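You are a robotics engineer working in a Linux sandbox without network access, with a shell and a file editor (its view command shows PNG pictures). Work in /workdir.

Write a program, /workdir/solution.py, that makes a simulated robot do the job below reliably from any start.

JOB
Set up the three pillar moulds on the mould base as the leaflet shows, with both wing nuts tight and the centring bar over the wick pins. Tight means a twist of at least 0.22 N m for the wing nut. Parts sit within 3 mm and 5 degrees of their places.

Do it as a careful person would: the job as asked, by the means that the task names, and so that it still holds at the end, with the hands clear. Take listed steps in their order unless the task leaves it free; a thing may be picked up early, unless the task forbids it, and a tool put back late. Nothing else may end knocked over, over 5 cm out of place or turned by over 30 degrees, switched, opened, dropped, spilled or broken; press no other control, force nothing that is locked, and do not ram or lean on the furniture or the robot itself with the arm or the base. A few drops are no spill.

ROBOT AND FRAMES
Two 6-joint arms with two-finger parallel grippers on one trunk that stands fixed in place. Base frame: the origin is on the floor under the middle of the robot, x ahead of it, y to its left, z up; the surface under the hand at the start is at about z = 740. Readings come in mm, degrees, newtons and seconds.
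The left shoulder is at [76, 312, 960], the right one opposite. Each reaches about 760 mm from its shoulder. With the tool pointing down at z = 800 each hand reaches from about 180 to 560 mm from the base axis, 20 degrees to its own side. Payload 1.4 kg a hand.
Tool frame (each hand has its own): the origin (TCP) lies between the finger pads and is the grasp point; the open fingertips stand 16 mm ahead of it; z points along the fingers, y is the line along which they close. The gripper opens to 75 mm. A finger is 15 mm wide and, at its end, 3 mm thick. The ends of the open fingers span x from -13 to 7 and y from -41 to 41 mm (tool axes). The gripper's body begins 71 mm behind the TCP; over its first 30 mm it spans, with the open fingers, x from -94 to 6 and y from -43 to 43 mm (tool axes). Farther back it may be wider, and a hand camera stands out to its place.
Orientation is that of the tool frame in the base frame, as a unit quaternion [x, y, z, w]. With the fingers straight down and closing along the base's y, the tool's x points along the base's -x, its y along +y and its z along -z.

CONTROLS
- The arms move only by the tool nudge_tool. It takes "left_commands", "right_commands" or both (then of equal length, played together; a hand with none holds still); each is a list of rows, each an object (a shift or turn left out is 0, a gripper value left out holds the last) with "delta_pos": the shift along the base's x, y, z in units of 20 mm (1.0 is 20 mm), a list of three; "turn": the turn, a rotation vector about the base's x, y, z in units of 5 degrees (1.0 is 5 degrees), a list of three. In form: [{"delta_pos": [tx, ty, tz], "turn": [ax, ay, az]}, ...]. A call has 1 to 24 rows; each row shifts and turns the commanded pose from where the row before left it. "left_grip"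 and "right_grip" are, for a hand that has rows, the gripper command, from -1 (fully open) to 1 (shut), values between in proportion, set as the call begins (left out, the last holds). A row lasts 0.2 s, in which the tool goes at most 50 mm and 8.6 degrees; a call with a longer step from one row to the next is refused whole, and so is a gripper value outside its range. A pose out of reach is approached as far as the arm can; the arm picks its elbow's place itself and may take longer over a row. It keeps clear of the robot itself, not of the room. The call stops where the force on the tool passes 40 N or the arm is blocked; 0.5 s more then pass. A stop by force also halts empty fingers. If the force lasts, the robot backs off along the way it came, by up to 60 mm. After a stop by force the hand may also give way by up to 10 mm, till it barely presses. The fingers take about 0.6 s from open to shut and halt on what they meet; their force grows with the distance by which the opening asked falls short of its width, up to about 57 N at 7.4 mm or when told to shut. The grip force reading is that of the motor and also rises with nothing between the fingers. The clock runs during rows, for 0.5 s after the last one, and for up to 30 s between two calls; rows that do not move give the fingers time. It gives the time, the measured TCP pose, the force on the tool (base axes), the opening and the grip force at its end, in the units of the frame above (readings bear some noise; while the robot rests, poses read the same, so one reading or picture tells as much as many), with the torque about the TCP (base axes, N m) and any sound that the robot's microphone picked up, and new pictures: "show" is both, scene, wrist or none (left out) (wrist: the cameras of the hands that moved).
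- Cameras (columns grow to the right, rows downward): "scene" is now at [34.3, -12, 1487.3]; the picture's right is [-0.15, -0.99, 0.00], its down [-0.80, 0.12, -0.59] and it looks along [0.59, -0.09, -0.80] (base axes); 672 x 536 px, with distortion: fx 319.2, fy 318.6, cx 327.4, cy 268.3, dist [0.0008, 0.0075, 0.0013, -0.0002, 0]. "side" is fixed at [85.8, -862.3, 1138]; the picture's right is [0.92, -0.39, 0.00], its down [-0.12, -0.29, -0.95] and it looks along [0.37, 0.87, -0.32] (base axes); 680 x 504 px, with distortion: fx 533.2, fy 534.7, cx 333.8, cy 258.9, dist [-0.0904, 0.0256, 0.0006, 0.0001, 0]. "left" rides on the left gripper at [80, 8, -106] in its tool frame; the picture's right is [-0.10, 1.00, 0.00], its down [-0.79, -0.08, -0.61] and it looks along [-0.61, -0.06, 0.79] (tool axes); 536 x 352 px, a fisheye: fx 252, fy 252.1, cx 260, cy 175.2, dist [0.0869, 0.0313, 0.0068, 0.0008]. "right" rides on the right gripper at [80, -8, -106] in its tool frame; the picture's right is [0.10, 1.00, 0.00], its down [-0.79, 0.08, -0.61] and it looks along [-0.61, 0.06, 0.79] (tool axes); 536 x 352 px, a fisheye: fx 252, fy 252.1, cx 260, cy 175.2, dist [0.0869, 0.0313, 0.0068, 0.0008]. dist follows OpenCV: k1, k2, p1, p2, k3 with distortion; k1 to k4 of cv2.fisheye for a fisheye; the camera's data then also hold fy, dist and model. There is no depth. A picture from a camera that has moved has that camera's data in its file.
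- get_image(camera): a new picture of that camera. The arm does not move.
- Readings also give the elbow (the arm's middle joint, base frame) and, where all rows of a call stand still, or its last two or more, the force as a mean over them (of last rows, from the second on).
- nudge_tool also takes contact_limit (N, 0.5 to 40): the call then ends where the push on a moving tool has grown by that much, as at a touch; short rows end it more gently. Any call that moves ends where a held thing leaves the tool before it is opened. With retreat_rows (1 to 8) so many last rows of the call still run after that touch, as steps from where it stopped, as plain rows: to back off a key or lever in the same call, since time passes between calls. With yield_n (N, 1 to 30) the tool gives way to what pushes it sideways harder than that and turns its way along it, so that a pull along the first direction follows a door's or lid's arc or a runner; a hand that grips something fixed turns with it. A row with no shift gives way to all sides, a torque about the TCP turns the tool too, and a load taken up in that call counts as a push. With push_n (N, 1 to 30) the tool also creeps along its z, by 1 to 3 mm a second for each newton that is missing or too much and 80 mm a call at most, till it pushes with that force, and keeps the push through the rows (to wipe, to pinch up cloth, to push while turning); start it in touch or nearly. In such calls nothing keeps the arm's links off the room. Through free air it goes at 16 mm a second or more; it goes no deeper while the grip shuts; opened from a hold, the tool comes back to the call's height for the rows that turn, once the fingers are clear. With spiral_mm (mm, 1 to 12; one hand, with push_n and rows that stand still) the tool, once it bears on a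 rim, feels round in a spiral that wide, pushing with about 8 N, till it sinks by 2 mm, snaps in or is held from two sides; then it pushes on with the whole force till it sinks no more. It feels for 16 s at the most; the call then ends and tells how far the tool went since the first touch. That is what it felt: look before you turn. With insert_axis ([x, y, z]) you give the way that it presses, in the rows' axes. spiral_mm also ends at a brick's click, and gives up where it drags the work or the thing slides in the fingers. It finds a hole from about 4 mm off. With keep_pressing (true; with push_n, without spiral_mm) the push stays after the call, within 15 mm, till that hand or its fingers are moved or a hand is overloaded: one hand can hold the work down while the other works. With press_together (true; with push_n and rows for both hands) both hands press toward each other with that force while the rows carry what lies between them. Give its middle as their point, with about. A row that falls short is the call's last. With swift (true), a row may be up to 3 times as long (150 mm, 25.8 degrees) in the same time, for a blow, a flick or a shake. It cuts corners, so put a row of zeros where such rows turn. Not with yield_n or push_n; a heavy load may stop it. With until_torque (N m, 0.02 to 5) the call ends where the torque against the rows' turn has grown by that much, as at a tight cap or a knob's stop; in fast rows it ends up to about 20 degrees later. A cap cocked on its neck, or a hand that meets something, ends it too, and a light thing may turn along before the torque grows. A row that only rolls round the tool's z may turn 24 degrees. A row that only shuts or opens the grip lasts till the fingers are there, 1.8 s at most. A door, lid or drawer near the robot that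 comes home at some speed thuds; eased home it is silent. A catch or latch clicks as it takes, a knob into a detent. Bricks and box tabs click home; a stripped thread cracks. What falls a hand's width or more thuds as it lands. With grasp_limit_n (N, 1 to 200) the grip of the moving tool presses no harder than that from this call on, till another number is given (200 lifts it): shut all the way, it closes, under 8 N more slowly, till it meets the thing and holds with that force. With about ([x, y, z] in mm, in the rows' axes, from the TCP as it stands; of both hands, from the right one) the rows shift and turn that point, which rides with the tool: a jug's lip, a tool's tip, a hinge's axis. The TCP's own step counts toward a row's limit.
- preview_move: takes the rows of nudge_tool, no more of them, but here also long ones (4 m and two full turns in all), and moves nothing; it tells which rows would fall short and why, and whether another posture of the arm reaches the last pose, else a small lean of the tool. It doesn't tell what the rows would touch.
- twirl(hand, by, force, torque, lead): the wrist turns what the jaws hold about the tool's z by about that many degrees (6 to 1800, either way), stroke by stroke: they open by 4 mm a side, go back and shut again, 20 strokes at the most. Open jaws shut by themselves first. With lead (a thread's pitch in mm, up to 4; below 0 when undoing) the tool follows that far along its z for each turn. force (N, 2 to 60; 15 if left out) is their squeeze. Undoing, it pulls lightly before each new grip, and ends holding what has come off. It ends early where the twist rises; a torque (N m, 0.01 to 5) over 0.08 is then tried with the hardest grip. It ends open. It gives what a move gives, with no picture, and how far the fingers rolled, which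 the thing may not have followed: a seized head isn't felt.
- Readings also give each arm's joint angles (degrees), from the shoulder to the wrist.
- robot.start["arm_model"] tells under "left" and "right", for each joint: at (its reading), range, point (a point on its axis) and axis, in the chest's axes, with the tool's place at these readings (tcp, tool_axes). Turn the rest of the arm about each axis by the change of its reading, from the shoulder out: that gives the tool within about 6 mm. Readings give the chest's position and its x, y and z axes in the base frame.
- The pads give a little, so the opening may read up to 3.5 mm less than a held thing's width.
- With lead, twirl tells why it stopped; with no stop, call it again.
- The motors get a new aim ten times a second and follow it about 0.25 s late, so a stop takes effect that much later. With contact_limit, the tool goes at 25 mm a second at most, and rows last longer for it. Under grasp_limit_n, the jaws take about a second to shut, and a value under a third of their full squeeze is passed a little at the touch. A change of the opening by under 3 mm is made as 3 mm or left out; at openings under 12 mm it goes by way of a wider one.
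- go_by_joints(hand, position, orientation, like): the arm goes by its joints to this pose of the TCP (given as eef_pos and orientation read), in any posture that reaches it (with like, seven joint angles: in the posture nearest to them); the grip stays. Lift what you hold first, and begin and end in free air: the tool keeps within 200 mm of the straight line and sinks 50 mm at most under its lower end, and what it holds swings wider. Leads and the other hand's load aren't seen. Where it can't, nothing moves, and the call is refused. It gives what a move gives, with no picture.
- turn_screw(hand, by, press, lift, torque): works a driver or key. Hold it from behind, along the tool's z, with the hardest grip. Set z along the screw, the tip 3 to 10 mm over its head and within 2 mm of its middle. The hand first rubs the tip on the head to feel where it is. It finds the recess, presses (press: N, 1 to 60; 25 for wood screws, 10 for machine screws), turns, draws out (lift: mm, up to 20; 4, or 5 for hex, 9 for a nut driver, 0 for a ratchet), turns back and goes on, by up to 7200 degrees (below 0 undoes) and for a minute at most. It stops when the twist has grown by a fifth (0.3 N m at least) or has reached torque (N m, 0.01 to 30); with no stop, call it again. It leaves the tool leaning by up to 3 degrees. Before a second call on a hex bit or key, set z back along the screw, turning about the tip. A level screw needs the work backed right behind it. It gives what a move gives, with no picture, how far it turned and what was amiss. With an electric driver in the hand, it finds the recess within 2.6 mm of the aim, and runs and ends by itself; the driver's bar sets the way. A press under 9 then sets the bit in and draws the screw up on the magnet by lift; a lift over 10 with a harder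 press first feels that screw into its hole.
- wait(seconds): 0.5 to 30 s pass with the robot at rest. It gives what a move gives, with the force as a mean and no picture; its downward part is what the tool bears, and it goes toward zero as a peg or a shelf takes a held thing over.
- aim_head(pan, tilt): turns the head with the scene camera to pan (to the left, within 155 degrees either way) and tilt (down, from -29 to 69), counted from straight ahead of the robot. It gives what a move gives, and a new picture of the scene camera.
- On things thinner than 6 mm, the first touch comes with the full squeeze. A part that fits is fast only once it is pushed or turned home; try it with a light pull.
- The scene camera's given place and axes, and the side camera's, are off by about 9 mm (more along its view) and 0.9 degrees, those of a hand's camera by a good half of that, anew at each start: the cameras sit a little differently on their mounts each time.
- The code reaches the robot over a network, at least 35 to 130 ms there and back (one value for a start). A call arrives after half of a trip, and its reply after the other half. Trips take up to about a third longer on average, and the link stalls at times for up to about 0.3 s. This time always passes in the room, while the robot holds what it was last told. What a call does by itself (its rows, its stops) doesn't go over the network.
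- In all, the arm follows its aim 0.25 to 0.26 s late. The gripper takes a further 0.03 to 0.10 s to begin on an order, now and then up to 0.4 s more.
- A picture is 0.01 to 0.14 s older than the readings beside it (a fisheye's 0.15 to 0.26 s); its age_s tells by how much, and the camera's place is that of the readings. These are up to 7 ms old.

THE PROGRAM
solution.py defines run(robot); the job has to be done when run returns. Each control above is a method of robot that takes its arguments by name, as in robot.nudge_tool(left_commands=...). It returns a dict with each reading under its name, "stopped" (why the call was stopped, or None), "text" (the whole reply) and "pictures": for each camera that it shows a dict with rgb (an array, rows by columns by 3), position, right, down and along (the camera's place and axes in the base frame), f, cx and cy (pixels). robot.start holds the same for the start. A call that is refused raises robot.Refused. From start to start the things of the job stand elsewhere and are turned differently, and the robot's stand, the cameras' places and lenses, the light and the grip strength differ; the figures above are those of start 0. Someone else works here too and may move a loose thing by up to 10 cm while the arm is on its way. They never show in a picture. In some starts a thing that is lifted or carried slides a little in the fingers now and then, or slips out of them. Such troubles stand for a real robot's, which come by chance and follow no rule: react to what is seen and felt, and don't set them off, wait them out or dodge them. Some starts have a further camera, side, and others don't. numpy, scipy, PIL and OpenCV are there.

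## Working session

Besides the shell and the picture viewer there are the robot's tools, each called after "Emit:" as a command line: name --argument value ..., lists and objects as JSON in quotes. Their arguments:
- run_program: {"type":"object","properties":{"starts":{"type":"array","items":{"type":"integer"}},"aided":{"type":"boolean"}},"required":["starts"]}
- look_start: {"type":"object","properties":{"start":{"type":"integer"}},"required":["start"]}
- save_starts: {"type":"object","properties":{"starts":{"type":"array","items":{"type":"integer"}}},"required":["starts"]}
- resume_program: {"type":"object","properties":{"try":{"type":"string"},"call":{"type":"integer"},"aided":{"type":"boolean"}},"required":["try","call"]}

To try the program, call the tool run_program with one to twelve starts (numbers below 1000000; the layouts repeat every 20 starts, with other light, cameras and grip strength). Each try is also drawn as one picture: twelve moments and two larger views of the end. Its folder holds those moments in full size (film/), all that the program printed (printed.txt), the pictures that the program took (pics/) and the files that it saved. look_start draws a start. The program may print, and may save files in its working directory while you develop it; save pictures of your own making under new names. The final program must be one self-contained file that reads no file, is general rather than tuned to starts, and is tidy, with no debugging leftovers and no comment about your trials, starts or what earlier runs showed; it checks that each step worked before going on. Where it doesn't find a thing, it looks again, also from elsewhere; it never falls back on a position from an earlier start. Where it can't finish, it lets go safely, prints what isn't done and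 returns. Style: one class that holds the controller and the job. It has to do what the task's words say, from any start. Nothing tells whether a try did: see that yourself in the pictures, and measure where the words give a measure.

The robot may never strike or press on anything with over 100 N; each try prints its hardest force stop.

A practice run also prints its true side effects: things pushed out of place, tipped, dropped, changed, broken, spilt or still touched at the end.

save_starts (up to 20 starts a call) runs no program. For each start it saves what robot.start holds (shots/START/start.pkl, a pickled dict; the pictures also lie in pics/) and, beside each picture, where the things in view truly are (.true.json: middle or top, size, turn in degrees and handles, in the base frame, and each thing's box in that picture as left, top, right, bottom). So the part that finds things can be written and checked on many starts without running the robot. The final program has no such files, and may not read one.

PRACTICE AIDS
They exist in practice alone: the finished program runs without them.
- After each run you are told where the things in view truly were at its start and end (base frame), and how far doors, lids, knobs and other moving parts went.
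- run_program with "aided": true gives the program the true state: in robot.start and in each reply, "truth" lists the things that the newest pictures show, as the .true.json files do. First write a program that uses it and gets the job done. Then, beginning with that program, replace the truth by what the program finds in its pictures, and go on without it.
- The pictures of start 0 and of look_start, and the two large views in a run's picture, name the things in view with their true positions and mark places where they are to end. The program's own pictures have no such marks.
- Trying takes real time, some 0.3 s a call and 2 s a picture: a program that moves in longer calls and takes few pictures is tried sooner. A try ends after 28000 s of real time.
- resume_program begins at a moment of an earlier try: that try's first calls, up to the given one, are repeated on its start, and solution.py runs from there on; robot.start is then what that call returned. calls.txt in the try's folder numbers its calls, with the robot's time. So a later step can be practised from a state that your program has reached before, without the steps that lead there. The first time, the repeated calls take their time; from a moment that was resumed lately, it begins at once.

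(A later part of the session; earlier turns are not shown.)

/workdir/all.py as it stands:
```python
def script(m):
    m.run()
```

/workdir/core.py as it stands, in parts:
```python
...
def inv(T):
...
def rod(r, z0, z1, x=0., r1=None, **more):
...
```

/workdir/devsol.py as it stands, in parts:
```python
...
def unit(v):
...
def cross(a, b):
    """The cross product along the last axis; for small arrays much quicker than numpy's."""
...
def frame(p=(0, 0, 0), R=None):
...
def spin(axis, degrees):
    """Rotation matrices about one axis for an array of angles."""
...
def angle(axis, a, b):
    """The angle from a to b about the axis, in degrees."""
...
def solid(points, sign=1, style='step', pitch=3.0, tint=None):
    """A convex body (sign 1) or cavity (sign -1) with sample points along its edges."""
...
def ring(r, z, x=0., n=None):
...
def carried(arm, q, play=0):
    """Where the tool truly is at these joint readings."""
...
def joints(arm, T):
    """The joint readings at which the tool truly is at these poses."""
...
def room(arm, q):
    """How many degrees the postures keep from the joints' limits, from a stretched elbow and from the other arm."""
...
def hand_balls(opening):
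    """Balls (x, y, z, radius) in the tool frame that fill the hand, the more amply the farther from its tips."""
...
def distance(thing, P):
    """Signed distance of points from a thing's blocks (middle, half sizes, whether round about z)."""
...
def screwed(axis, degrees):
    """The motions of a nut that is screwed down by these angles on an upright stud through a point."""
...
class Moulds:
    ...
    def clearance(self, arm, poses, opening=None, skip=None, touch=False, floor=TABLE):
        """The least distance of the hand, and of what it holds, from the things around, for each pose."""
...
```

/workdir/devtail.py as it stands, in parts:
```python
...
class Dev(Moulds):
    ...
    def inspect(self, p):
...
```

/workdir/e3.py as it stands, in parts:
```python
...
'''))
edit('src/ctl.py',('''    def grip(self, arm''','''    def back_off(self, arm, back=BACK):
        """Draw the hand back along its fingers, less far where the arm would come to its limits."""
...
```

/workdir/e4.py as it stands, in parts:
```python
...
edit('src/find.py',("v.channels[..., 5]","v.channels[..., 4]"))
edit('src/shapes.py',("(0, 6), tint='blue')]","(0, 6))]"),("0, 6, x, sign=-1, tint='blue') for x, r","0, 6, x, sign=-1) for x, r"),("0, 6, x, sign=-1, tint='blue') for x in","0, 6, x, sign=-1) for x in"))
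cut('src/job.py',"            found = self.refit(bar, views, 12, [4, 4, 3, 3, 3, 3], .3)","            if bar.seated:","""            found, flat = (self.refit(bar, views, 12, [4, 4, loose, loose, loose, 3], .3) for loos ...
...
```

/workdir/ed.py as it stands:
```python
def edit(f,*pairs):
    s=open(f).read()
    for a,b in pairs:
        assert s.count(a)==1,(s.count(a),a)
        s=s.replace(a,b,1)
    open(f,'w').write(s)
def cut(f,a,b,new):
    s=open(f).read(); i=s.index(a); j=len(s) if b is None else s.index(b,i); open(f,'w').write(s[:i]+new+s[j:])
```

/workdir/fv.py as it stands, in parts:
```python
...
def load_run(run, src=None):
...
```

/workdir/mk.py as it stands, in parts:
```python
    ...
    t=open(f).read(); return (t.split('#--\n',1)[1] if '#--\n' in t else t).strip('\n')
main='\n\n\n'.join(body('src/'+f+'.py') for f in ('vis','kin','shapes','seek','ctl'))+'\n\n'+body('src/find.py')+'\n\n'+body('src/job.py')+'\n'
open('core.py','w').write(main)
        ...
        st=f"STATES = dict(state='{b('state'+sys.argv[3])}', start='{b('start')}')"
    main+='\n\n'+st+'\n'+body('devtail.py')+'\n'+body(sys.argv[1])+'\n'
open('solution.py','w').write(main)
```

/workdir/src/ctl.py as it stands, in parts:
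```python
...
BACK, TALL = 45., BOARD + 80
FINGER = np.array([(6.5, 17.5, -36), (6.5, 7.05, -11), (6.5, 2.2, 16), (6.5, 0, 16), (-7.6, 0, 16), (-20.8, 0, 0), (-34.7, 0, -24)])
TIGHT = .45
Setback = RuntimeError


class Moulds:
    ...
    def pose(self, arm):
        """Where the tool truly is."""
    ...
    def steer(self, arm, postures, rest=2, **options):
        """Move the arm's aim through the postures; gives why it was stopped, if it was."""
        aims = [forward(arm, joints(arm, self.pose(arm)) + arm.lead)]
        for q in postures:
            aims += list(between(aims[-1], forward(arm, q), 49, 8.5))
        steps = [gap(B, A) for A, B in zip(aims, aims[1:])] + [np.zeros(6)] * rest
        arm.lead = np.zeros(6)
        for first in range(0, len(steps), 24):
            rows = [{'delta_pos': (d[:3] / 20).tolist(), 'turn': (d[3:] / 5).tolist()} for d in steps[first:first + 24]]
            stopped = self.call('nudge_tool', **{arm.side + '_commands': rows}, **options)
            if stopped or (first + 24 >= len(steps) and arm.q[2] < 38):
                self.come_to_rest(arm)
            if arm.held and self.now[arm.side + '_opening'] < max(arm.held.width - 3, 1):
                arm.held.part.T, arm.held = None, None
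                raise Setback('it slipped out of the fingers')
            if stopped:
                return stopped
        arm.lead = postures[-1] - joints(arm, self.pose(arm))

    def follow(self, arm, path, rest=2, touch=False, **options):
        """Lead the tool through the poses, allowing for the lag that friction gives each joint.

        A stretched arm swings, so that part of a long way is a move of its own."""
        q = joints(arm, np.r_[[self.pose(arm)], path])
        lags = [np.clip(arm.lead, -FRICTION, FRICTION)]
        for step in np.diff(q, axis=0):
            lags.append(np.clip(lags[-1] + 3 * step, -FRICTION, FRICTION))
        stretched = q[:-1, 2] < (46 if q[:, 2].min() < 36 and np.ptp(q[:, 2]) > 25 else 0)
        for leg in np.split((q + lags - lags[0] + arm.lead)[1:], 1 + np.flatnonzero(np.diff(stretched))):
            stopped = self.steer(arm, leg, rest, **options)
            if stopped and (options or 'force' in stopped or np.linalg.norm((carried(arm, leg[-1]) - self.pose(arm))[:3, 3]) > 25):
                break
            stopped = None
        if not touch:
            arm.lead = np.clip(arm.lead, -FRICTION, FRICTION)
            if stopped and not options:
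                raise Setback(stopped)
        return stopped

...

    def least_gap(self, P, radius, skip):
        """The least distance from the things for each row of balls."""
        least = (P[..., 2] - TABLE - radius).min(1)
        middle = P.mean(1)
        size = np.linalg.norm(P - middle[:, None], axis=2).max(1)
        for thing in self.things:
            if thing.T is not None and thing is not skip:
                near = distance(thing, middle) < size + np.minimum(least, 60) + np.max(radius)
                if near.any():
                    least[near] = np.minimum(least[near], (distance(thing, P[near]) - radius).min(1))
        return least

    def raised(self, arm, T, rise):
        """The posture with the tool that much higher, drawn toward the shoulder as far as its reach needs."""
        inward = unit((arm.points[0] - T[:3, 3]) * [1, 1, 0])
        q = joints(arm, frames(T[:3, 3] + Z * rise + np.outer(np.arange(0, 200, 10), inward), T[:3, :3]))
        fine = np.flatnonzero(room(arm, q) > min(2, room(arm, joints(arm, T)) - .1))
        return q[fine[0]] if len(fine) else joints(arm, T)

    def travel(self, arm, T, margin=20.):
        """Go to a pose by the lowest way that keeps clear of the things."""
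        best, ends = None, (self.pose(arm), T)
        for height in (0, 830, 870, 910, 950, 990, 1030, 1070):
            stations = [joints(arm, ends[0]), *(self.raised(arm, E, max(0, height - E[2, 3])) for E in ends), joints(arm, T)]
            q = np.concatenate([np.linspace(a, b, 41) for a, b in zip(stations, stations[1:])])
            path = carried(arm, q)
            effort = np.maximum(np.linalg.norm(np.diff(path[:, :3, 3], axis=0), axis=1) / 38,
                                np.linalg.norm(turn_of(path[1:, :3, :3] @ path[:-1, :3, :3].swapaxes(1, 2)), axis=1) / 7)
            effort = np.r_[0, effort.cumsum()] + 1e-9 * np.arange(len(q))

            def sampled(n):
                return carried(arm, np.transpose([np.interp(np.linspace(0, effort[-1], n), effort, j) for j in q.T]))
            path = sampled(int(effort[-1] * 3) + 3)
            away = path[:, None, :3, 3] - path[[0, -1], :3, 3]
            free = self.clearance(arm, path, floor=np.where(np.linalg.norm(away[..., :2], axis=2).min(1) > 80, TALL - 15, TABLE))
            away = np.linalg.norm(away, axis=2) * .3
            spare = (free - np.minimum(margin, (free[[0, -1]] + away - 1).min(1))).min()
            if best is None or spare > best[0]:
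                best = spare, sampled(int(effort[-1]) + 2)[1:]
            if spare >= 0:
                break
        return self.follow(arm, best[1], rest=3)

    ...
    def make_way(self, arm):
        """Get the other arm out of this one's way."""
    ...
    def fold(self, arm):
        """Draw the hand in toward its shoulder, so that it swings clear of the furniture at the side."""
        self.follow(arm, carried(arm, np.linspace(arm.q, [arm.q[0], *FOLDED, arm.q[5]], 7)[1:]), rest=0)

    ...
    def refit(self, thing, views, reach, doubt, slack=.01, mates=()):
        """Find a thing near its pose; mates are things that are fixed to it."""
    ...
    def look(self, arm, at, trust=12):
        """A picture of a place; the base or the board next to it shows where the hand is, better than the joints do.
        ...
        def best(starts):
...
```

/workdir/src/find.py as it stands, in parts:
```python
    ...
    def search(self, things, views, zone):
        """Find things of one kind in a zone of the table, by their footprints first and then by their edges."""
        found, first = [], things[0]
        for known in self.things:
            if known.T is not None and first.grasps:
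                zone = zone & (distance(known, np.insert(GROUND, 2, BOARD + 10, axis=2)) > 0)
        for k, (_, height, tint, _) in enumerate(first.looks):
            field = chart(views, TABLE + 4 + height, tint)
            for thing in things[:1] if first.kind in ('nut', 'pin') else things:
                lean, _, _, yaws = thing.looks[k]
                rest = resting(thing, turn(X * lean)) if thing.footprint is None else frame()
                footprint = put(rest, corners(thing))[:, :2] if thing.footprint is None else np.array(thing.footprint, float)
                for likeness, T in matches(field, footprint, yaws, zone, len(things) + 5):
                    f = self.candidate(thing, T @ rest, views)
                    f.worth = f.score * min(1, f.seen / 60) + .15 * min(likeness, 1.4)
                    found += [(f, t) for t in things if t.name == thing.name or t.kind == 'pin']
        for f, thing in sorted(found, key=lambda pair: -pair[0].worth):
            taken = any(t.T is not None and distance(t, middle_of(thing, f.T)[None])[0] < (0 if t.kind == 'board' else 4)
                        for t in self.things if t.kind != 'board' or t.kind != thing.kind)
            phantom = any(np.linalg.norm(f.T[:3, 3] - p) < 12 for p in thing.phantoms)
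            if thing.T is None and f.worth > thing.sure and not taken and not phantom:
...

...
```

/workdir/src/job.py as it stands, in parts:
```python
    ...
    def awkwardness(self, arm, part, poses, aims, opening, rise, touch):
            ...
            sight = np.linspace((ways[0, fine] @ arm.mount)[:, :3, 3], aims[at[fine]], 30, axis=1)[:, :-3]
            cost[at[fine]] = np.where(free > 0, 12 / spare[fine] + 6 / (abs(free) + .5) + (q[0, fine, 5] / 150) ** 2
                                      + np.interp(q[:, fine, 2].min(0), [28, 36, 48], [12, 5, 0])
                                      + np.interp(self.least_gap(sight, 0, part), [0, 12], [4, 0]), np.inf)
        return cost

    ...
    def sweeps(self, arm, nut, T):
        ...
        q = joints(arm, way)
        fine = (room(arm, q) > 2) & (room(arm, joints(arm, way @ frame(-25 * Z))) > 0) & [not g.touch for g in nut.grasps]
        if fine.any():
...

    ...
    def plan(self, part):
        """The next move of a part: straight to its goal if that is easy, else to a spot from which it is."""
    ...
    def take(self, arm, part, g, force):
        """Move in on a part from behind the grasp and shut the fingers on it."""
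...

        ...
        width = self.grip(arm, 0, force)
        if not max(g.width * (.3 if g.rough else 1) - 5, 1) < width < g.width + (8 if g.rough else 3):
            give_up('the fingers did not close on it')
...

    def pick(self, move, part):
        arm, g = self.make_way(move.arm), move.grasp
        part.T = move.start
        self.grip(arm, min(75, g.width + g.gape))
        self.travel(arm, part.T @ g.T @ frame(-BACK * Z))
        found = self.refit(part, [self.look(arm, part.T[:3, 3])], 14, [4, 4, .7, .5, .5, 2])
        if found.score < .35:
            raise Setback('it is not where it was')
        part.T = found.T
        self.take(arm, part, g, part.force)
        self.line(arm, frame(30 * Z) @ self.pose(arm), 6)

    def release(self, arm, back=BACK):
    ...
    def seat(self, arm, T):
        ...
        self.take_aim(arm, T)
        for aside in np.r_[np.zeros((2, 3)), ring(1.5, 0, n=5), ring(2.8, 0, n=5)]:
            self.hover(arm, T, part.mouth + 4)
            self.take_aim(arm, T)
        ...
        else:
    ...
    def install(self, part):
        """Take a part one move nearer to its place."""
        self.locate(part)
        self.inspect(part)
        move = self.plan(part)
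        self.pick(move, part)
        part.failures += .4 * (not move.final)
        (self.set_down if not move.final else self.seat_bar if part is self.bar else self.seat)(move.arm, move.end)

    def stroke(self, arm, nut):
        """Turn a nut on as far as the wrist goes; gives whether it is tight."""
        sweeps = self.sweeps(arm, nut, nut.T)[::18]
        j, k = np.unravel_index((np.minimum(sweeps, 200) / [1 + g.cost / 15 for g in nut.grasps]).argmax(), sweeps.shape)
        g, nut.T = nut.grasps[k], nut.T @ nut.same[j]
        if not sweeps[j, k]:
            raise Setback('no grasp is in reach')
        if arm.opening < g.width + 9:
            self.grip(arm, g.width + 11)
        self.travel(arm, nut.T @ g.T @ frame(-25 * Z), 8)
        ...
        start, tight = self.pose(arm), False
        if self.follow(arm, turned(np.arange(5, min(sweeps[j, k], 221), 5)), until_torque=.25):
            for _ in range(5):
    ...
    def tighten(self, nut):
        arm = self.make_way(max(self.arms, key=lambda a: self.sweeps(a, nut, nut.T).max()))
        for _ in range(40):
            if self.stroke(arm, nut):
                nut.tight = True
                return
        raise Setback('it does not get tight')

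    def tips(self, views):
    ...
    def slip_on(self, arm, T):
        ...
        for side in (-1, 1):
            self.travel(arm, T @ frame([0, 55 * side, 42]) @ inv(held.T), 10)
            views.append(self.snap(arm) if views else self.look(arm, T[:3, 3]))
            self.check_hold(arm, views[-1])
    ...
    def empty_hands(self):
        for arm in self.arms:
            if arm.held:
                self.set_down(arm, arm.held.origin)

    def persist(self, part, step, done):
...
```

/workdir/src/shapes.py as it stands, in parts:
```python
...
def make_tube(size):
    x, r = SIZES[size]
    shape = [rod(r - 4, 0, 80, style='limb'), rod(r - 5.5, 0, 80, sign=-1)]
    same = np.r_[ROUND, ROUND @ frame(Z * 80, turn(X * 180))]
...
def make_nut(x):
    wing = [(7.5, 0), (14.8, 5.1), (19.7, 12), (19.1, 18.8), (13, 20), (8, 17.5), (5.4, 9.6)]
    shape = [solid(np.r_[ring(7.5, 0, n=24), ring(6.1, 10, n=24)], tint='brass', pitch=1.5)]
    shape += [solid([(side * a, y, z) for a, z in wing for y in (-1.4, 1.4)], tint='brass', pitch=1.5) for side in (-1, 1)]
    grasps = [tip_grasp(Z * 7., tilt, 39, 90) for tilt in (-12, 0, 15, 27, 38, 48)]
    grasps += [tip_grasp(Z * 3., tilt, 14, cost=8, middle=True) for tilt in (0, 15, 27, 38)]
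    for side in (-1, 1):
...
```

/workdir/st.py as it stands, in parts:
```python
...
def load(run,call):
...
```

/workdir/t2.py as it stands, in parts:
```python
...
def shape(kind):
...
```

```bash
cd /workdir && cp -r src src_old7 && cat > pk2.py <<'E'
import sys,collections; sys.argv=sys.argv[:1]; from fv import *
np.set_printoptions(precision=2,suppress=True,linewidth=220)
D=collections.defaultdict(list)
for run in ['040_start3','040_start7','040_start9','040_start17','036_start5','036_start10','036_start12']:
    S,m,F,view=load_run(run); shape=lambda n:next(t.shape for t in m.things if t.name==n)
    def nut(k,dz=0):
        wing = [(7.5, 0), (14.8, 5.1), (19.7, 12), (19.1, 18.8), (13, 20), (8, 17.5), (5.4, 9.6)]
        c=np.array([0,0,10.]); sc=lambda P:(np.array(P)-c)*k+c
        return [S.solid(sc(np.r_[S.ring(7.5, 0, n=24), S.ring(6.1, 10, n=24)]), tint='brass', pitch=1.5)]+[S.solid(sc([(side * a, y, z) for a, z in wing for y in (-1.4, 1.4)]), tint='brass', pitch=1.5) for side in (-1, 1)]
    def tube(n,e):
        r=S.SIZES[n.split()[0]][1]; return [S.rod(r-4+e,0,80,style='limb'),S.rod(r-5.5+e,0,80,sign=-1)]
    P=[x for x in F if np.shape(x['doubt'])==(6,) and list(x['doubt'])==[4,4,.7,.5,.5,2]]
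    for a,b in zip(P[::2],P[1::2]):
        f=max(a,b,key=lambda x:x['score']); kind=f['name'].split()[-1]
        if kind not in('nut','tube') or f['score']<.4: continue
        v=view(*f['views'][0]); v.free=np.unpackbits(f['free'][0]).reshape(v.free.shape); ot=[(shape(k),at) for k,at in f['others'] if k!='?']
        s=f['T0'][:3,3]-v.T[:3,3]; h=s*[1,1,0]; el=np.degrees(np.arctan2(-s[2],np.linalg.norm(h))); h/=np.linalg.norm(h)
        for e in ((1,.987,.975) if kind=='nut' else (0,.3,.5)):
            g=S._fit([v],nut(e) if kind=='nut' else tube(f['name'],e),f['T'],f['doubt'],ot,prior=f['T0'])
            D[kind+('L' if f['T0'][2,2]<.8 else ''),int(el>32),e].append(((g.T-f['T0'])[:3,3]@h,g.score))
for k in sorted(D): v=np.array(D[k]); print(k,len(v),np.median(v,0),v.mean(0),v.std(0))
E
python pk2.py
```

```text
('nut', 0, 0.975) 5 [0.6 0.7] [0.6 0.7] [0.2 0. ]
('nut', 0, 0.987) 5 [1.3 0.7] [1.1 0.7] [0.4 0.1]
('nut', 0, 1) 5 [2.  0.7] [1.5 0.6] [0.9 0.1]
('nut', 1, 0.975) 12 [-0.3  0.8] [-0.8  0.7] [1.8 0. ]
('nut', 1, 0.987) 12 [-0.   0.8] [-0.5  0.8] [1.8 0.1]
('nut', 1, 1) 12 [0.3 0.8] [-0.3  0.8] [1.8 0.1]
('nutL', 0, 0.975) 9 [1.8 0.6] [2.1 0.6] [1.9 0.1]
('nutL', 0, 0.987) 9 [2.2 0.6] [2.2 0.6] [1.7 0.1]
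('nutL', 0, 1) 9 [2.3 0.6] [2.3 0.6] [1.6 0.1]
('nutL', 1, 0.975) 12 [0.1 0.7] [0.1 0.6] [0.5 0.1]
('nutL', 1, 0.987) 12 [0.1 0.6] [0.1 0.6] [0.4 0.1]
('nutL', 1, 1) 12 [0.1 0.6] [0.1 0.6] [0.3 0.1]
('tube', 1, 0) 19 [-1.5  0.6] [-1.5  0.6] [0.6 0.1]
('tube', 1, 0.3) 19 [-0.7  0.7] [-0.6  0.6] [0.6 0.1]
('tube', 1, 0.5) 19 [-0.   0.7] [0.  0.6] [0.6 0.1]
('tubeL', 0, 0) 4 [-1.8  0.6] [-1.6  0.6] [2.  0.1]
('tubeL', 0, 0.3) 4 [0.6 0.6] [0.5 0.6] [1.8 0.1]
('tubeL', 0, 0.5) 4 [1.1 0.6] [1.3 0.6] [1.8 0.1]
('tubeL', 1, 0) 6 [0.5 0.5] [0.6 0.5] [0.9 0.1]
('tubeL', 1, 0.3) 6 [0.4 0.5] [0.6 0.5] [0.9 0.1]
('tubeL', 1, 0.5) 6 [0.4 0.5] [0.7 0.5] [0.9 0.1]
```

```bash
cd /workdir && cat dry.py | head -70; cat > t2.py <<'E'
from st import *
m=load('040_start17',1318); nut=m.nuts[1]
for arm in m.arms:
    T=frame(nut.T[:3,3],spin(Z,0))
    way = screwed(T[:3, 3], np.arange(0, 360, 10))[:, None] @ T @ np.array([g.T for g in nut.grasps[:10]])
    q=joints(arm,way); r=room(arm,q); 
    print(arm.side)
    for k in range(10):
        c=m.clearance(arm,way[:,k],50,nut); c2=m.clearance(arm,way[:,k],nut.grasps[k].width+11,nut)
        print(k,' '.join('  .' if r[i,k]<2 else '  x' if c2[i]<.5 else '  y' if c[i]<.5 else '%3d'%q[i,k,2] for i in range(36)))
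E
python t2.py
```

```text
from data import *
import solution as S, time
from solution import *
class Fake:
    class Refused(Exception): pass
    def __init__(s,D):
        s.start=D['start']; s.now=dict(s.start); s.a={h:make_arm(s.start,h) for h in('left','right')}; s.a['left'].neighbour=np.array([[76,-312],[140,-440]]); s.a['right'].neighbour=np.array([[76,312],[220,300]]); s.T={h:reading(s.start,h) for h in s.a}; s.n=0; s.width=0; s.limit=0
    def nudge_tool(s,**k):
        s.now=dict(s.now,stopped=None,text='',time=s.now['time']+.5); s.n+=1
        for h in s.a:
            rows=k.get(h+'_commands',[]); assert len(rows)<=24; s.now['time']+=.2*len(rows)
            for r in rows:
                d=np.r_[np.array(r.get('delta_pos',[0,0,0]))*20,np.array(r.get('turn',[0,0,0]))*5]
                assert np.linalg.norm(d[:3])<50 and np.linalg.norm(d[3:])<8.6,d
                s.T[h]=moved(s.T[h],d); q=inverse(s.a[h],s.T[h]); s.limit,s.where=min((s.limit,getattr(s,"where",())),(room(s.a[h],q),(s.n,h,q.round().tolist())))
                s.now[h+'_joint angles']=list(np.insert(q,2,0))
            s.now[h+'_eef_pos']=s.T[h][:3,3]; s.now[h+'_orientation']=Rotation.from_matrix(s.T[h][:3,:3]).as_quat(); s.now[h+'_ft_torque']=[0,0,1]
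            if h+'_grip' in k:
                assert -1<=k[h+'_grip']<=1
                o=(1-k[h+'_grip'])*37.5; s.now[h+'_opening']=o if o>0 else s.width
        if 'until_torque' in k: s.now['stopped']='torque'
        return s.now
    def wait(s,**k): return s.now
    def get_image(s,camera): return dict(s.now,pictures=s.start['pictures'],truth=[])
S._fit=lambda views,shape,T,*a,**k:Bag(T=k.get('prior',T),score=.9,seen=999); S.slide=lambda v,s,T,*a,**k:T
def nut_pose(p,t):
    T=frame(R=turn(Z*t['yaw'])@turn(X*t['tilt'])); return frame(t['centre']-middle_of(p,T))@T
class Dry(Dev):
    def get_ready(m):
        D=m.D; g=lambda n:[t for t in D['truth'] if t['name']==n]
        for t,s in zip(m.landmarks,D['state']['things']): t.T=s[0]
        off=np.r_[m.base.T[:2,3]-g('mould base')[0]['centre'][:2],0]
        m.slots.sort(reverse=bool(m.base.T[1,0]>0)); m.rack_pins(); m.shelf.T=m.boards[0].T; L=g('mould leaflet')[0]
        m.furniture[0].T=frame([*L['centre'][:2],740]+off,turn(Z*wrap(L['yaw'],90)))@frame(-96.5*X); m.furniture[1].T=frame(m.boards[1].T[:3,3]+[230,-215,0])
        for p in m.seals+m.tubes+[m.plate,m.bar]:
            t=[t for t in D['truth'] if t['name'].replace('mould ','')==p.name][0]; p.T=frame(off)@truth_pose(t,np.ptp(corners(p)[:,2]))
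        for p,t in zip(m.nuts,g('wing nut')): p.T=frame(off)@nut_pose(p,t)
        m.changed=False
        for a in m.arms: m.park(a)
    def take(m,arm,part,g,f): m.robot.r.width=g.width; super().take(arm,part,g,f)
    def tumble(m,part,*a): return Bag(T=part.T,score=.9)
    def laid(m,p,T): return (super().laid(p,T)[0] if p.kind=='nut' and 10<tilt_of(T)<45 else T),True
    def press(m,arm,T,*a): m.hover(arm,T,0)
    def thread(m,arm,T): super().thread(arm,T); return True
    def slip_on(m,arm,T): super().slip_on(arm,T); m.hover(arm,T,0); return True
    def mark(m,l): pass
    def set_down(m,arm,T): p=arm.held.part; super().set_down(arm,T); p.T=T
os.makedirs('tmp/fake',exist_ok=True); os.chdir('tmp/fake')
for i in map(int,sys.argv[1:]):
    LOG.clear(); D=load(i); f=Fake(D); m=Dry(f); m.D=D; t=time.time(); m.run()
    print(i,round(time.time()-t),f.n,round(f.now['time']),round(f.limit),f.where if f.limit<-4 else "",' '.join((lambda w:w[-1][:2]+w[0][0]+':'+l.split('cost ')[0].split()[-1][0]+l.split('cost ')[1].split()[0]+('' if 'True' in l else 'R' if 'rough' in l else '*'))(l[8:].split(' left')[0].split(' right')[0].split()) for l in LOG if l.startswith('>> PLAN')),flush=True)
    open(f'log{i}.txt','w').write('\n'.join(LOG))
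left
0   .   .   .   .   .   .   .   .   .   .   .   .   .   .   .   .   .   .   .   .   .   .   .   .   .   .   .   .   .   .   .   .   .   .   .   .
1   .   .   .   .   .   .   .   .   .   .   .   .   .   .   .   .   .   .   .   .   .   .   .   .   .   .   .   .   .   .   .   .   .   .   .   .
2   .   .   .   .   .   .   .   .   .   .   .   .   .   .   .   .   .   .   .   .   .   .   .   .   .   .   .   .   .   .   .   .   .   .   .   .
3   .   .   .   .   .   .   .   .   .   .   .   .   .   .   .   .   .   .   .   .   .   .   .   .   .   .   .   .   .   .   .   .   .   .   .   .
4   .   .   .   .   .   .   .   .  42  52  59  62  64  63  60  55  47  31   .   .   .   .   .   .   .   .   .   .   .   .   .   .   .   .   .   .
5   .   .   .   .   .   .   .   x  63  72  78  82  83  83  80  75  68  56  35   .   .   .   .   .   .   .   .   .   .   .   .   .   .   .   .   .
6   .   .   .   .   .   .   .   .   .   .   .   .   .   .   .   .   .   .   .   .   .   .   .   .   .   .   .   .   .   .   .   .   .   .   .   .
7   .   .   .   .   .   .   .   .   .   .   .   .   .   .   .   .   .   .   .   .   .   .   .   .   .   .   .   .   .   .   .   .   .   .   .   .
8   .   .   .   .   .   .   .   .   .   .   .   .   .   .   .   .   .   .   .   .   .   .   .   .   .   .   .   .   .   .   .   .   .   .   .   .
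9  54  60  64  65  65  62  57  49  34   .   .   .   .   .   .   .   .   .   .   .   .   .   .   .   .   .   .   .   .   .   .   .   .   .   .  44
right
0   .   .   .   .   .   .   .   .   .   .   .   .   .   .   .   .   .   .   .   .   .   .   .   .   .   .   .   .   .   .   .   .   .   .   .   .
1   .   .   .   .   .   .   .   .   .   .   .   .   .   .   .   .   .   .   .   .   .   .   .   .   .   .   .   .   .   .   .   .   .   .   .   .
2   .   .   .   .   .   .   .   .   .   .   .   .   .   .   .   .   .   .   .   .   .   .   .   .   .   .   .   .   .   .   .   .   .   .   .   .
3   .   .   .   .   .   .   .   .   .   .   .   .   .   .   .   .   .   .   .   .   .   .   .   .   .   .   .   .   .   .   .   .   .   .   .   .
4   .   .   .  41  49  52  54  52  48  41   .   .   .   .   .   .   .   .   .   .   .   .   .   .   .   .   .   .   .   .   .   .   .   .   .   .
5   .  40  56  66  71  75  76   x  71  65  55  39   .   .   .   .   .   .   .   .   .   .   .   .   .   .   .   .   .   .   .   .   .   .   .   .
6   .   .   .   .   .   .   .   .   .   .   .   .   .   .   .   .   .   .   .   .   .   .   .   .   .   .   .   .   .   .   .   .   .   .   .   .
7   .   .   .   .   .   .   .   .   .   .   .   .   .   .   .   .   .   .   .   .   .   .   .   .   .   .   .   .   .   .   .   .   .   .   .   .
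8   .   .   .   .   .   .   .   .   .   .   .   .   .   .   .   .   .   .   .   .   .   .   .   .   .   .   .   .   .   .   .   .   .   .   .   .
9  43   .   .   .   .   .   .   .   .   .   .   .   .   .   .   .   .   .   .   .   .   .   .   .   .   .   .   .   .  30  44  51  54  56  54  50
```

```bash
cd /workdir && cat > e1.py <<'E'
from ed import *
edit('src/shapes.py',
("rod(r - 4, 0, 80, style='limb'), rod(r - 5.5, 0, 80, sign=-1)","rod(r - 3.55, 0, 80, style='limb'), rod(r - 5.05, 0, 80, sign=-1)"),
("wing = [(7.5, 0), (14.8, 5.1), (19.7, 12), (19.1, 18.8), (13, 20), (8, 17.5), (5.4, 9.6)]","wing = [(7.35, .2), (14.5, 5.2), (19.3, 12), (18.7, 18.6), (12.7, 19.8), (7.8, 17.3), (5.3, 9.6)]"),
("ring(7.5, 0, n=24), ring(6.1, 10, n=24)","ring(7.35, .1, n=24), ring(6, 10, n=24)"),
("for tilt in (-12, 0, 15, 27, 38, 48)]","for tilt in (-12, 0, 15, 27, 38, 48, 56)]"),
("for tilt in (0, 15, 27, 38)]","for tilt in (0, 15, 27, 38, 48)]"),
)
edit('src/ctl.py',
("""            if arm.held and self.now[arm.side + '_opening'] < max(arm.held.width - 3, 1):
                arm.held.part.T, arm.held = None, None
                raise Setback('it slipped out of the fingers')
""","""            if arm.held:
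                self.feel_hold(arm, stopped)
"""),
("""    def follow(self, arm, path, rest=2, touch=False, **options):
        \"\"\"Lead the tool through the poses, allowing for the lag that friction gives each joint.

        A stretched arm swings, so that part of a long way is a move of its own.\"\"\"
        q = joints(arm, np.r_[[self.pose(arm)], path])
""","""    def feel_hold(self, arm, stopped):
        \"\"\"Notice a part that has left the fingers, and may then have dropped into its place, or has turned in them.\"\"\"
        held, opening = arm.held, self.now[arm.side + '_opening']
        if opening < 1 or 'left the tool' in stopped:
            home, arm.held = self.base.T @ held.part.home, None
            held.part.T = home if np.linalg.norm((self.pose(arm) @ held.T - home)[:2, 3]) < 50 else None
            raise Setback('it slipped out of the fingers')
        if opening < held.width - 3:
            held.width = opening
            raise Setback('it has turned in the fingers')

    def follow(self, arm, path, rest=2, touch=False, pace=2.5, **options):
        \"\"\"Lead the tool through the poses, allowing for the lag that friction gives each joint.

        The elbow turns by pace degrees a row at most. A stretched arm swings, so it goes slower and in a move of its own.\"\"\"
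        q = joints(arm, np.r_[[self.pose(arm)], path])
        counts = abs(np.diff(q[:, 2])) / np.interp(q[1:, 2], [25, 60], [pace / 2, pace])
        q = np.concatenate([q[:1], *(np.linspace(a, b, int(n) + 2)[1:] for a, b, n in zip(q, q[1:], counts))])
"""),
("return self.follow(arm, best[1], rest=3)","return self.follow(arm, best[1], rest=3, pace=12)"),
("7)[1:]), rest=0)","7)[1:]), rest=0, pace=12)"),
("""    def least_gap(self, P, radius, skip):""","""    def headroom(self, arm, poses, opening, skip):
        \"\"\"The least distance from the tall loose parts of a hand that sinks under each pose, as it does on starting off.\"\"\"
        balls = hand_balls(opening)
        P = np.einsum('nij,mj->nmi', poses[:, :3, :3], balls[:, :3]) + poses[:, None, :3, 3] - 10 * Z
        tall = [p for p in self.tubes + self.pins if p.T is not None and not p.seated and p is not skip and abs(p.T[2, 2]) > .5]
        return np.min([np.full(len(P), 99.), *((distance(p, P) - balls[:, 3]).min(1) for p in tall)], 0)

    def least_gap(self, P, radius, skip):"""),
)
edit('src/find.py',
("if known.T is not None and first.grasps:","if known.T is not None and first.grasps and not (known is self.base and first.kind in ('seal', 'nut', 'plate')):"),
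)
edit('src/job.py',
("""            cost[at[fine]] = np.where(free > 0, 12 / spare[fine]""","""            way_in = np.minimum(*(self.headroom(arm, ways[0, fine] @ frame(-back * Z), min(75, opening), part) for back in (BACK, 22)))
            cost[at[fine]] = np.where(free > 0, 12 / spare[fine]"""),
("""[28, 36, 48], [12, 5, 0])
""","""[28, 36, 48], [12, 5, 0]) + np.interp(way_in, [0, 15], [7, 0])
"""),
("fine = (room(arm, q) > 2) & (room(arm, joints(arm, way @ frame(-25 * Z))) > 0) & [not g.touch for g in nut.grasps]",
 "fine = (room(arm, q) > 2) & (q[..., 2] > 42) & (room(arm, joints(arm, way @ frame(-25 * Z))) > 0) & [not g.touch for g in nut.grasps]"),
("< width < g.width + (8 if g.rough else 3):","< width < g.width + (8 if g.rough else 3 if force < 200 else .5):"),
("""        part.T = found.T
        self.take(arm, part, g, part.force)""","""        depth = unit((part.T - v.T)[:3, 3] * [1, 1, 0])
        part.T = frame(-.7 * depth * np.clip((found.T - part.T)[:3, 3] @ depth, -3, 3)) @ found.T
        self.take(arm, part, g, part.force)"""),
("""        found = self.refit(part, [self.look(arm, part.T[:3, 3])], 14, [4, 4, .7, .5, .5, 2])""","""        v = self.look(arm, part.T[:3, 3])
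        found = self.refit(part, [v], 14, [4, 4, .7, .5, .5, 2])"""),
("""    def pick(self, move, part):
""","""    def pick(self, move, part):
        \"\"\"Lift a part after a last look, which tells more across the line of sight than along it.\"\"\"
"""),
("""        for aside in np.r_[np.zeros((2, 3)), ring(1.5, 0, n=5), ring(2.8, 0, n=5)]:
""","""        across = unit((T @ inv(held.T))[:3, 1] * [1, 1, 0])
        for aside in (ASIDE[1:6] * 1.4 if part.kind == 'nut' else ASIDE) @ [np.cross(across, Z), across]:
"""),
("""        self.inspect(part)
        move = self.plan(part)
""","""        self.inspect(part)
        home = self.base.T @ part.home
        miss = (part.T - home)[:3, 3]
        if part is not self.bar and np.linalg.norm(miss[:2]) < 2.2 and -10 < miss[2] < 2.2 and part.T[2, 2] > .996:
            part.seated, part.T = True, frame(home[:3, 3] + miss[2] * Z, spin(Z, angle(Z, X, part.T[:3, 0]))) if part.kind == 'nut' else home
            return
        move = self.plan(part)
"""),
("""    def stroke(self, arm, nut):
        \"\"\"Turn a nut on as far as the wrist goes; gives whether it is tight.\"\"\"
        sweeps = self.sweeps(arm, nut, nut.T)[::18]
        j, k = np.unravel_index((np.minimum(sweeps, 200) / [1 + g.cost / 15 for g in nut.grasps]).argmax(), sweeps.shape)
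        g, nut.T = nut.grasps[k], nut.T @ nut.same[j]
        if not sweeps[j, k]:
            raise Setback('no grasp is in reach')
        if arm.opening < g.width + 9:
""","""    def stroke(self, nut):
        \"\"\"Turn a nut on as far as a wrist goes; gives whether it is tight.\"\"\"
        sweeps = np.array([self.sweeps(arm, nut, nut.T)[::18] for arm in self.arms])
        worth = np.minimum(sweeps, 200) / [1 + g.cost / 15 for g in nut.grasps]
        worth /= np.reshape([1 + np.linalg.norm((self.pose(arm) - nut.T)[:3, 3]) / 900 for arm in self.arms], (2, 1, 1))
        i, j, k = np.unravel_index(worth.argmax(), worth.shape)
        if not sweeps[i, j, k]:
            raise Setback('no grasp is in reach')
        arm, g, nut.T = self.make_way(self.arms[i]), nut.grasps[k], nut.T @ nut.same[j]
        if not g.width + 9 < arm.opening < 52:
"""),
("min(sweeps[j, k], 221)","min(sweeps[i, j, k] + 1, 221)"),
("""        arm = self.make_way(max(self.arms, key=lambda a: self.sweeps(a, nut, nut.T).max()))
        for _ in range(40):
            if self.stroke(arm, nut):
                nut.tight = True
                return
        raise Setback('it does not get tight')
""","""        \"\"\"Screw a nut down; after a setback it has to be seen on its stud again.\"\"\"
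        if not nut.seated:
            return self.install(nut)
        try:
            nut.tight = any(self.stroke(nut) for _ in range(40))
        finally:
            for arm in self.arms:
                if arm.held:
                    self.release(arm, 25)
            nut.seated = nut.tight
"""),
)
edit('src/ctl.py',("TIGHT = .45\n","TIGHT = .45\nASIDE = np.array([(0, 0), (0, 0), (1.8, 0), (-1.8, 0), (0, 1.4), (0, -1.4), (3.4, 0), (-3.4, 0), (2, 2), (-2, 2), (-2, -2), (2, -2)])\n"))
edit('devtail.py',("""    def stroke(self, arm, nut):
        r = super().stroke(arm, nut);""","""    def stroke(self, nut):
        r = super().stroke(nut);"""))
E
python e1.py && python mk.py all.py && (timeout 560 python dry.py 6 17 & timeout 560 python dry.py 3 16; wait) | grep -v 'set up'
```

```text
3 26 563 938 0  sel:r5.1 sem:r2.9 ses:r3.3 pil:l11.1 pim:l14.9 pis:r12.2 tul:l6.8 tum:l15.1* tum:r2.7 tus:r2.8 plc:r4.4 nuw:r9.9* nuw:r3.8 nuw:r13.9* nuw:r9.9* nuw:r1.7 bac:r15.0
6 29 554 886 -14 (528, 'right', [15.0, 66.0, 14.0, 95.0, 60.0, -78.0]) sel:l3.2 sem:l3.9 ses:l5.0 pil:l8.9 pim:l12.8 pis:l12.5 tul:l3.2 tum:l8.6 tus:r4.7 plc:r4.4 nuw:r12.0* nuw:r8.1* nuw:r2.9 nuw:r12.4* nuw:r7.2* nuw:r4.2 bac:r6.7
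17 28 527 845 0  sel:l3.5 sem:l9.5 ses:l3.2 pil:l8.7 pim:l8.1 pis:l7.5 tul:l9.5 tum:l3.1 tus:l2.5 plc:r15.2 nuw:r9.7* nuw:r1.8 nuw:r11.5* nuw:r8.3* nuw:l5.0 bac:r5.3
16 40 581 930 0  sel:l2.6 sem:l2.8 ses:l3.5 pil:l5.8 pim:l5.9 pis:l7.3 tul:l10.0* tul:l2.3 tum:l2.7 tus:l10.4* tus:r2.2 plc:r4.9 nuw:r15.9* nuw:r11.9* nuw:r1.5 nuw:r20.9R nuw:r9.4* nuw:r2.4 bac:r5.4
```

```bash
cd /workdir && python - <<'E'
from ed import *
edit('src/job.py',("""        finally:
            for arm in self.arms:
                if arm.held:
                    self.release(arm, 25)
            nut.seated = nut.tight
""","""        finally:
            nut.seated = nut.tight
            for arm in self.arms:
                if arm.held:
                    self.release(arm, 25)
"""))
E
grep -n -B8 -A5 '^528 ' tmp/fake/log6.txt | cut -c1-170
```

```text
978->> PLAN wing nut right cost 8.1 final False grasp 27 [ 499.3 -271.2  758.9] [ 422.4 -265.2  752.7] tilts 47 38 31
979-524 565.5000000000014 nudge r n1 {'right_grip': -0.46666666666666656, 'grasp_limit_n': 200} [ 469.8 -299.2  821.9] F[0.  0.3 0.2] o54.99999999999999  | 
980-525 569.6000000000014 nudge r n18  [ 451.6 -243.9  790.3] F[0.  0.3 0.2] o54.99999999999999  | 
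981-526 569.6000000000014 wait r n0 {'seconds': 0.5} [ 451.6 -243.9  790.3] F[0.  0.3 0.2] o54.99999999999999  | 
982-   fit#411 clamp board pic[527] score 0.90 seen 999 d [0. 0. 0. 0. 0. 0.]
983-   fit#412 clamp board pic[527] score 0.90 seen 999 d [0. 0. 0. 0. 0. 0.]
984-   fit#413 wing nut pic[527] score 0.90 seen 999 d [0. 0. 0. 0. 0. 0.]
985-   fit#414 wing nut pic[527] score 0.90 seen 999 d [0. 0. 0. 0. 0. 0.]
986:528 571.1000000000014 nudge r n5  [ 468.4 -252.2  775.7] F[0.  0.3 0.2] o54.99999999999999  | 
987-529 572.4000000000013 nudge r n4  [ 477.2 -257.4  766. ] F[0.  0.3 0.2] o54.99999999999999  | 
988-530 573.5000000000014 nudge r n3  [ 482.2 -260.3  760.5] F[0.  0.3 0.2] o54.99999999999999  | 
989-531 574.6000000000014 nudge r n3  [ 480.3 -261.5  762.7] F[0.  0.3 0.2] o54.99999999999999  | 
990-532 575.7000000000014 nudge r n3  [ 482.2 -259.8  760.5] F[0.  0.3 0.2] o54.99999999999999  | 
991-533 576.8000000000014 nudge r n3  [ 479.9 -261.   757.7] F[0.  0.3 0.2] o54.99999999999999  | 
```

```bash
cd /workdir && n=$(grep -n ' nudge ' tmp/fake/log6.txt | sed -n 528p | cut -d: -f1); sed -n "$((n-14)),$((n+4))p" tmp/fake/log6.txt | grep -v 'fit#' | cut -c1-170
```

```text
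734 826.7000000000029 nudge r n6  [ 453.  -505.6  801.7] F[0.  0.3 0.2] o32.0  | 
735 826.7000000000029 wait r n0 {'seconds': 0.5} [ 453.  -505.6  801.7] F[0.  0.3 0.2] o32.0  | 
737 828.2000000000029 nudge r n5  [ 462.9 -499.5  778.8] F[0.  0.3 0.2] o32.0  | 
738 829.5000000000028 nudge r n4  [ 467.4 -494.8  765.8] F[0.  0.3 0.2] o32.0  | 
739 830.6000000000029 nudge r n3  [ 471.8 -493.3  759.6] F[0.  0.3 0.2] o32.0  | 
740 831.7000000000029 nudge r n3  [ 470.1 -492.4  762.4] F[0.  0.3 0.2] o32.0  | 
741 832.8000000000029 nudge r n3  [ 471.8 -493.3  759.6] F[0.  0.3 0.2] o32.0  | 
742 833.500000000003 nudge r n1 {'right_grip': 1.0, 'grasp_limit_n': 200} [ 471.8 -493.3  759.6] F[0.  0.3 0.2] o16  | 
743 835.600000000003 nudge r n8  [ 472.9 -493.6  792.1] F[0.  0.3 0.2] o16  | 
744 838.700000000003 nudge r n13  [ 555.2 -304.2  942.5] F[0.  0.3 0.2] o16  | 
745 841.200000000003 nudge r n10  [537.2 -86.7 891.5] F[0.  0.3 0.2] o16  | 
746 841.200000000003 wait r n0 {'seconds': 0.5} [537.2 -86.7 891.5] F[0.  0.3 0.2] o16  | 
747 841.200000000003 wait r n0 {'seconds': 0.5} [537.2 -86.7 891.5] F[0.  0.3 0.2] o16  | 
```

```bash
cd /workdir && python - <<'E'
from ed import *
edit('src/ctl.py',("""    def raised(self, arm, T, rise):
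""","""    def raised(self, arm, T, rise, least=2.):
"""),
("room(arm, q) > min(2, room(arm, joints(arm, T)) - .1))","room(arm, q) > least)"),
("""        best, ends = None, (self.pose(arm), T)
""","""        best, ends = None, [(E, min(2, room(arm, joints(arm, E)) - .1)) for E in (self.pose(arm), T)]
"""),
("""            stations = [joints(arm, ends[0]), *(self.raised(arm, E, max(0, height - E[2, 3])) for E in ends), joints(arm, T)]
""","""            tops = [self.raised(arm, E, max(0, height - E[2, 3]), least) for E, least in ends]
            stations = [joints(arm, self.pose(arm)), *tops, joints(arm, T)]
"""))
edit('src/job.py',("""            self.travel(arm, T @ frame([0, 55 * side, 42]) @ inv(held.T), 10)
""","""            self.travel(arm, carried(arm, self.raised(arm, T @ frame(55 * side * Y) @ inv(held.T), 42, 6)), 10)
"""))
E
python mk.py all.py && (timeout 560 python dry.py 6 5 18 0 1 2 4 7 8 & timeout 560 python dry.py 9 10 11 12 13 14 15 19; wait) | grep -v 'set up'
```

```text
6 27 552 882 0  sel:l3.2 sem:l3.9 ses:l5.0 pil:l8.9 pim:l12.8 pis:l12.5 tul:l3.2 tum:l8.6 tus:r4.7 plc:r4.4 nuw:r12.0* nuw:r8.1* nuw:r2.9 nuw:r12.4* nuw:r7.2* nuw:r4.2 bac:r6.7
9 34 618 1027 0  sel:r4.8 sem:r2.1 ses:r2.7 pil:r9.2 pim:r10.4 pis:r13.9 tul:r2.4 tum:l4.6* tum:r2.7 tus:l19.6R tus:r11.0* tus:r2.2 plc:r5.0 nuw:r20.3* nuw:r9.8* nuw:r3.1 nuw:r15.2* nuw:r10.1* nuw:r1.3 bac:r3.5
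5 26 506 803 -3  sel:l2.4 sem:l2.1 ses:l2.9 pil:l7.4 pim:l6.1 pis:l7.8 tul:l2.8 tum:l2.6 tus:l22.5* tus:l9.2 plc:r4.3 nuw:r7.9* nuw:r3.6 nuw:r1.6 bac:r4.3
10 32 602 994 0  sel:r3.2 sem:l4.0 ses:l4.3 pil:r11.0 pim:l10.3 pis:l8.5 tul:l43.6R tul:r9.7* tul:r2.6 tum:l12.3 tus:r2.8 plc:r6.7 nuw:r13.6* nuw:r9.7* nuw:r2.1 nuw:r26.4R nuw:r9.8* nuw:r2.6 bac:r5.8
18 28 528 849 -3  sel:l2.6 sem:l3.5 ses:l3.8 pil:l6.0 pim:l7.0 pis:l8.4 tul:l2.3 tum:l9.4 tus:l3.4 plc:r5.0 nuw:r14.2* nuw:r9.6* nuw:r3.7 nuw:r12.0* nuw:r1.6 bac:r4.3
11 34 597 974 0  sel:l2.8 sem:r2.6 ses:l25.9 pil:l7.0 pim:l8.2 pis:l11.1 tul:l2.1 tum:l11.1* tum:r2.8 tus:l12.3* tus:r2.4 plc:r4.5 nuw:r14.2* nuw:r10.3* nuw:r3.1 nuw:r15.1* nuw:r10.0* nuw:r1.4 bac:r4.1
0 28 552 879 0  sel:l3.0 sem:l3.0 ses:l7.8 pil:l7.2 pim:l8.3 pis:l9.7 tul:l2.5 tum:l9.0 tus:l11.3* tus:r2.2 plc:r4.7 nuw:r11.6* nuw:r3.2 nuw:r15.1* nuw:r10.9* nuw:r1.4 bac:r3.6
12 25 552 898 0  sel:l5.4 sem:r3.1 ses:l3.7 pil:l12.0 pim:l11.4 pis:l9.9 tul:r5.7 tum:l13.5* tum:r2.3 tus:r2.5 plc:r6.1 nuw:r13.1* nuw:r7.1* nuw:r1.8 nuw:r10.1* nuw:r4.3 bac:r5.1
1 25 530 858 0  sel:l3.0 sem:l2.5 ses:l4.1 pil:l6.1 pim:l7.3 pis:l10.5 tul:l2.2 tum:l3.1 tus:r2.8 plc:r4.2 nuw:r13.1* nuw:r7.8* nuw:r1.9 nuw:r7.4* nuw:r1.4 bac:r5.2
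2 23 512 817 0  sel:l2.6 sem:l2.6 ses:l6.3 pil:l7.9 pim:l10.8 pis:l8.4 tul:l2.2 tum:l2.5 tus:l3.2 plc:r4.8 nuw:r7.1* nuw:r3.9 nuw:r7.5* nuw:r1.8 bac:r4.1
13 32 566 890 0  sel:l3.8 sem:l3.7 ses:l3.3 pil:l5.9 pim:l5.9 pis:l7.4 tul:l2.5 tum:l2.8 tus:l12.6* tus:l2.8 plc:r4.8 nuw:r18.2* nuw:r9.1* nuw:r1.5 nuw:r12.3* nuw:r7.3* nuw:r2.3 bac:r4.1
14 25 529 858 0  sel:l4.3 sem:l3.0 ses:l2.9 pil:l12.2 pim:l8.1 pis:l6.5 tul:r3.7 tum:l10.6* tum:l2.8 tus:l2.1 plc:r6.0 nuw:r10.8* nuw:r1.4 nuw:r7.2* nuw:r2.4 bac:r4.3
4 29 554 908 0  sel:l3.4 sem:r2.9 ses:l3.5 pil:l9.5 pim:l8.2 pis:l8.2 tul:r3.4 tum:l3.5 tus:l11.3* tus:r2.2 plc:r4.7 nuw:r12.0* nuw:r7.6* nuw:r1.3 nuw:r7.9* nuw:r4.2 bac:r7.4
15 30 553 903 0  sel:l5.2 sem:r2.6 ses:l25.5 pil:l11.4 pim:l9.2 pis:l7.5 tul:r2.4 tum:l3.1 tus:l23.2* tus:l9.4 plc:r5.7 nuw:r12.4* nuw:r1.7 nuw:r21.1* nuw:r16.5* nuw:r3.5 bac:r4.8
7 29 554 908 0  sel:l3.4 sem:l2.8 ses:l5.0 pil:l7.3 pim:l7.6 pis:l8.1 tul:l4.8 tum:l8.4 tus:l11.6* tus:r2.4 plc:r5.1 nuw:r12.2* nuw:r2.8 nuw:r13.2* nuw:r1.5 bac:r23.9R bac:r4.8
8 24 536 872 0  sel:l3.8 sem:r2.8 ses:l4.8 pil:l8.9 pim:l9.9 pis:r8.4 tul:r4.2 tum:r3.2 tus:l6.3 plc:r4.6 nuw:r14.1* nuw:r10.7* nuw:r1.8 nuw:r11.0* nuw:r1.7 bac:r5.2
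19 36 589 958 0  sel:l3.0 sem:l2.6 ses:l2.8 pil:l6.8 pim:l6.2 pis:l6.0 tul:l2.8 tum:l10.2* tum:l2.2 tus:l12.1* tus:l2.1 plc:r17.0 nuw:r11.3* nuw:r7.1* nuw:r2.0 nuw:r11.8* nuw:r7.1* nuw:l3.9 bac:r5.6
```

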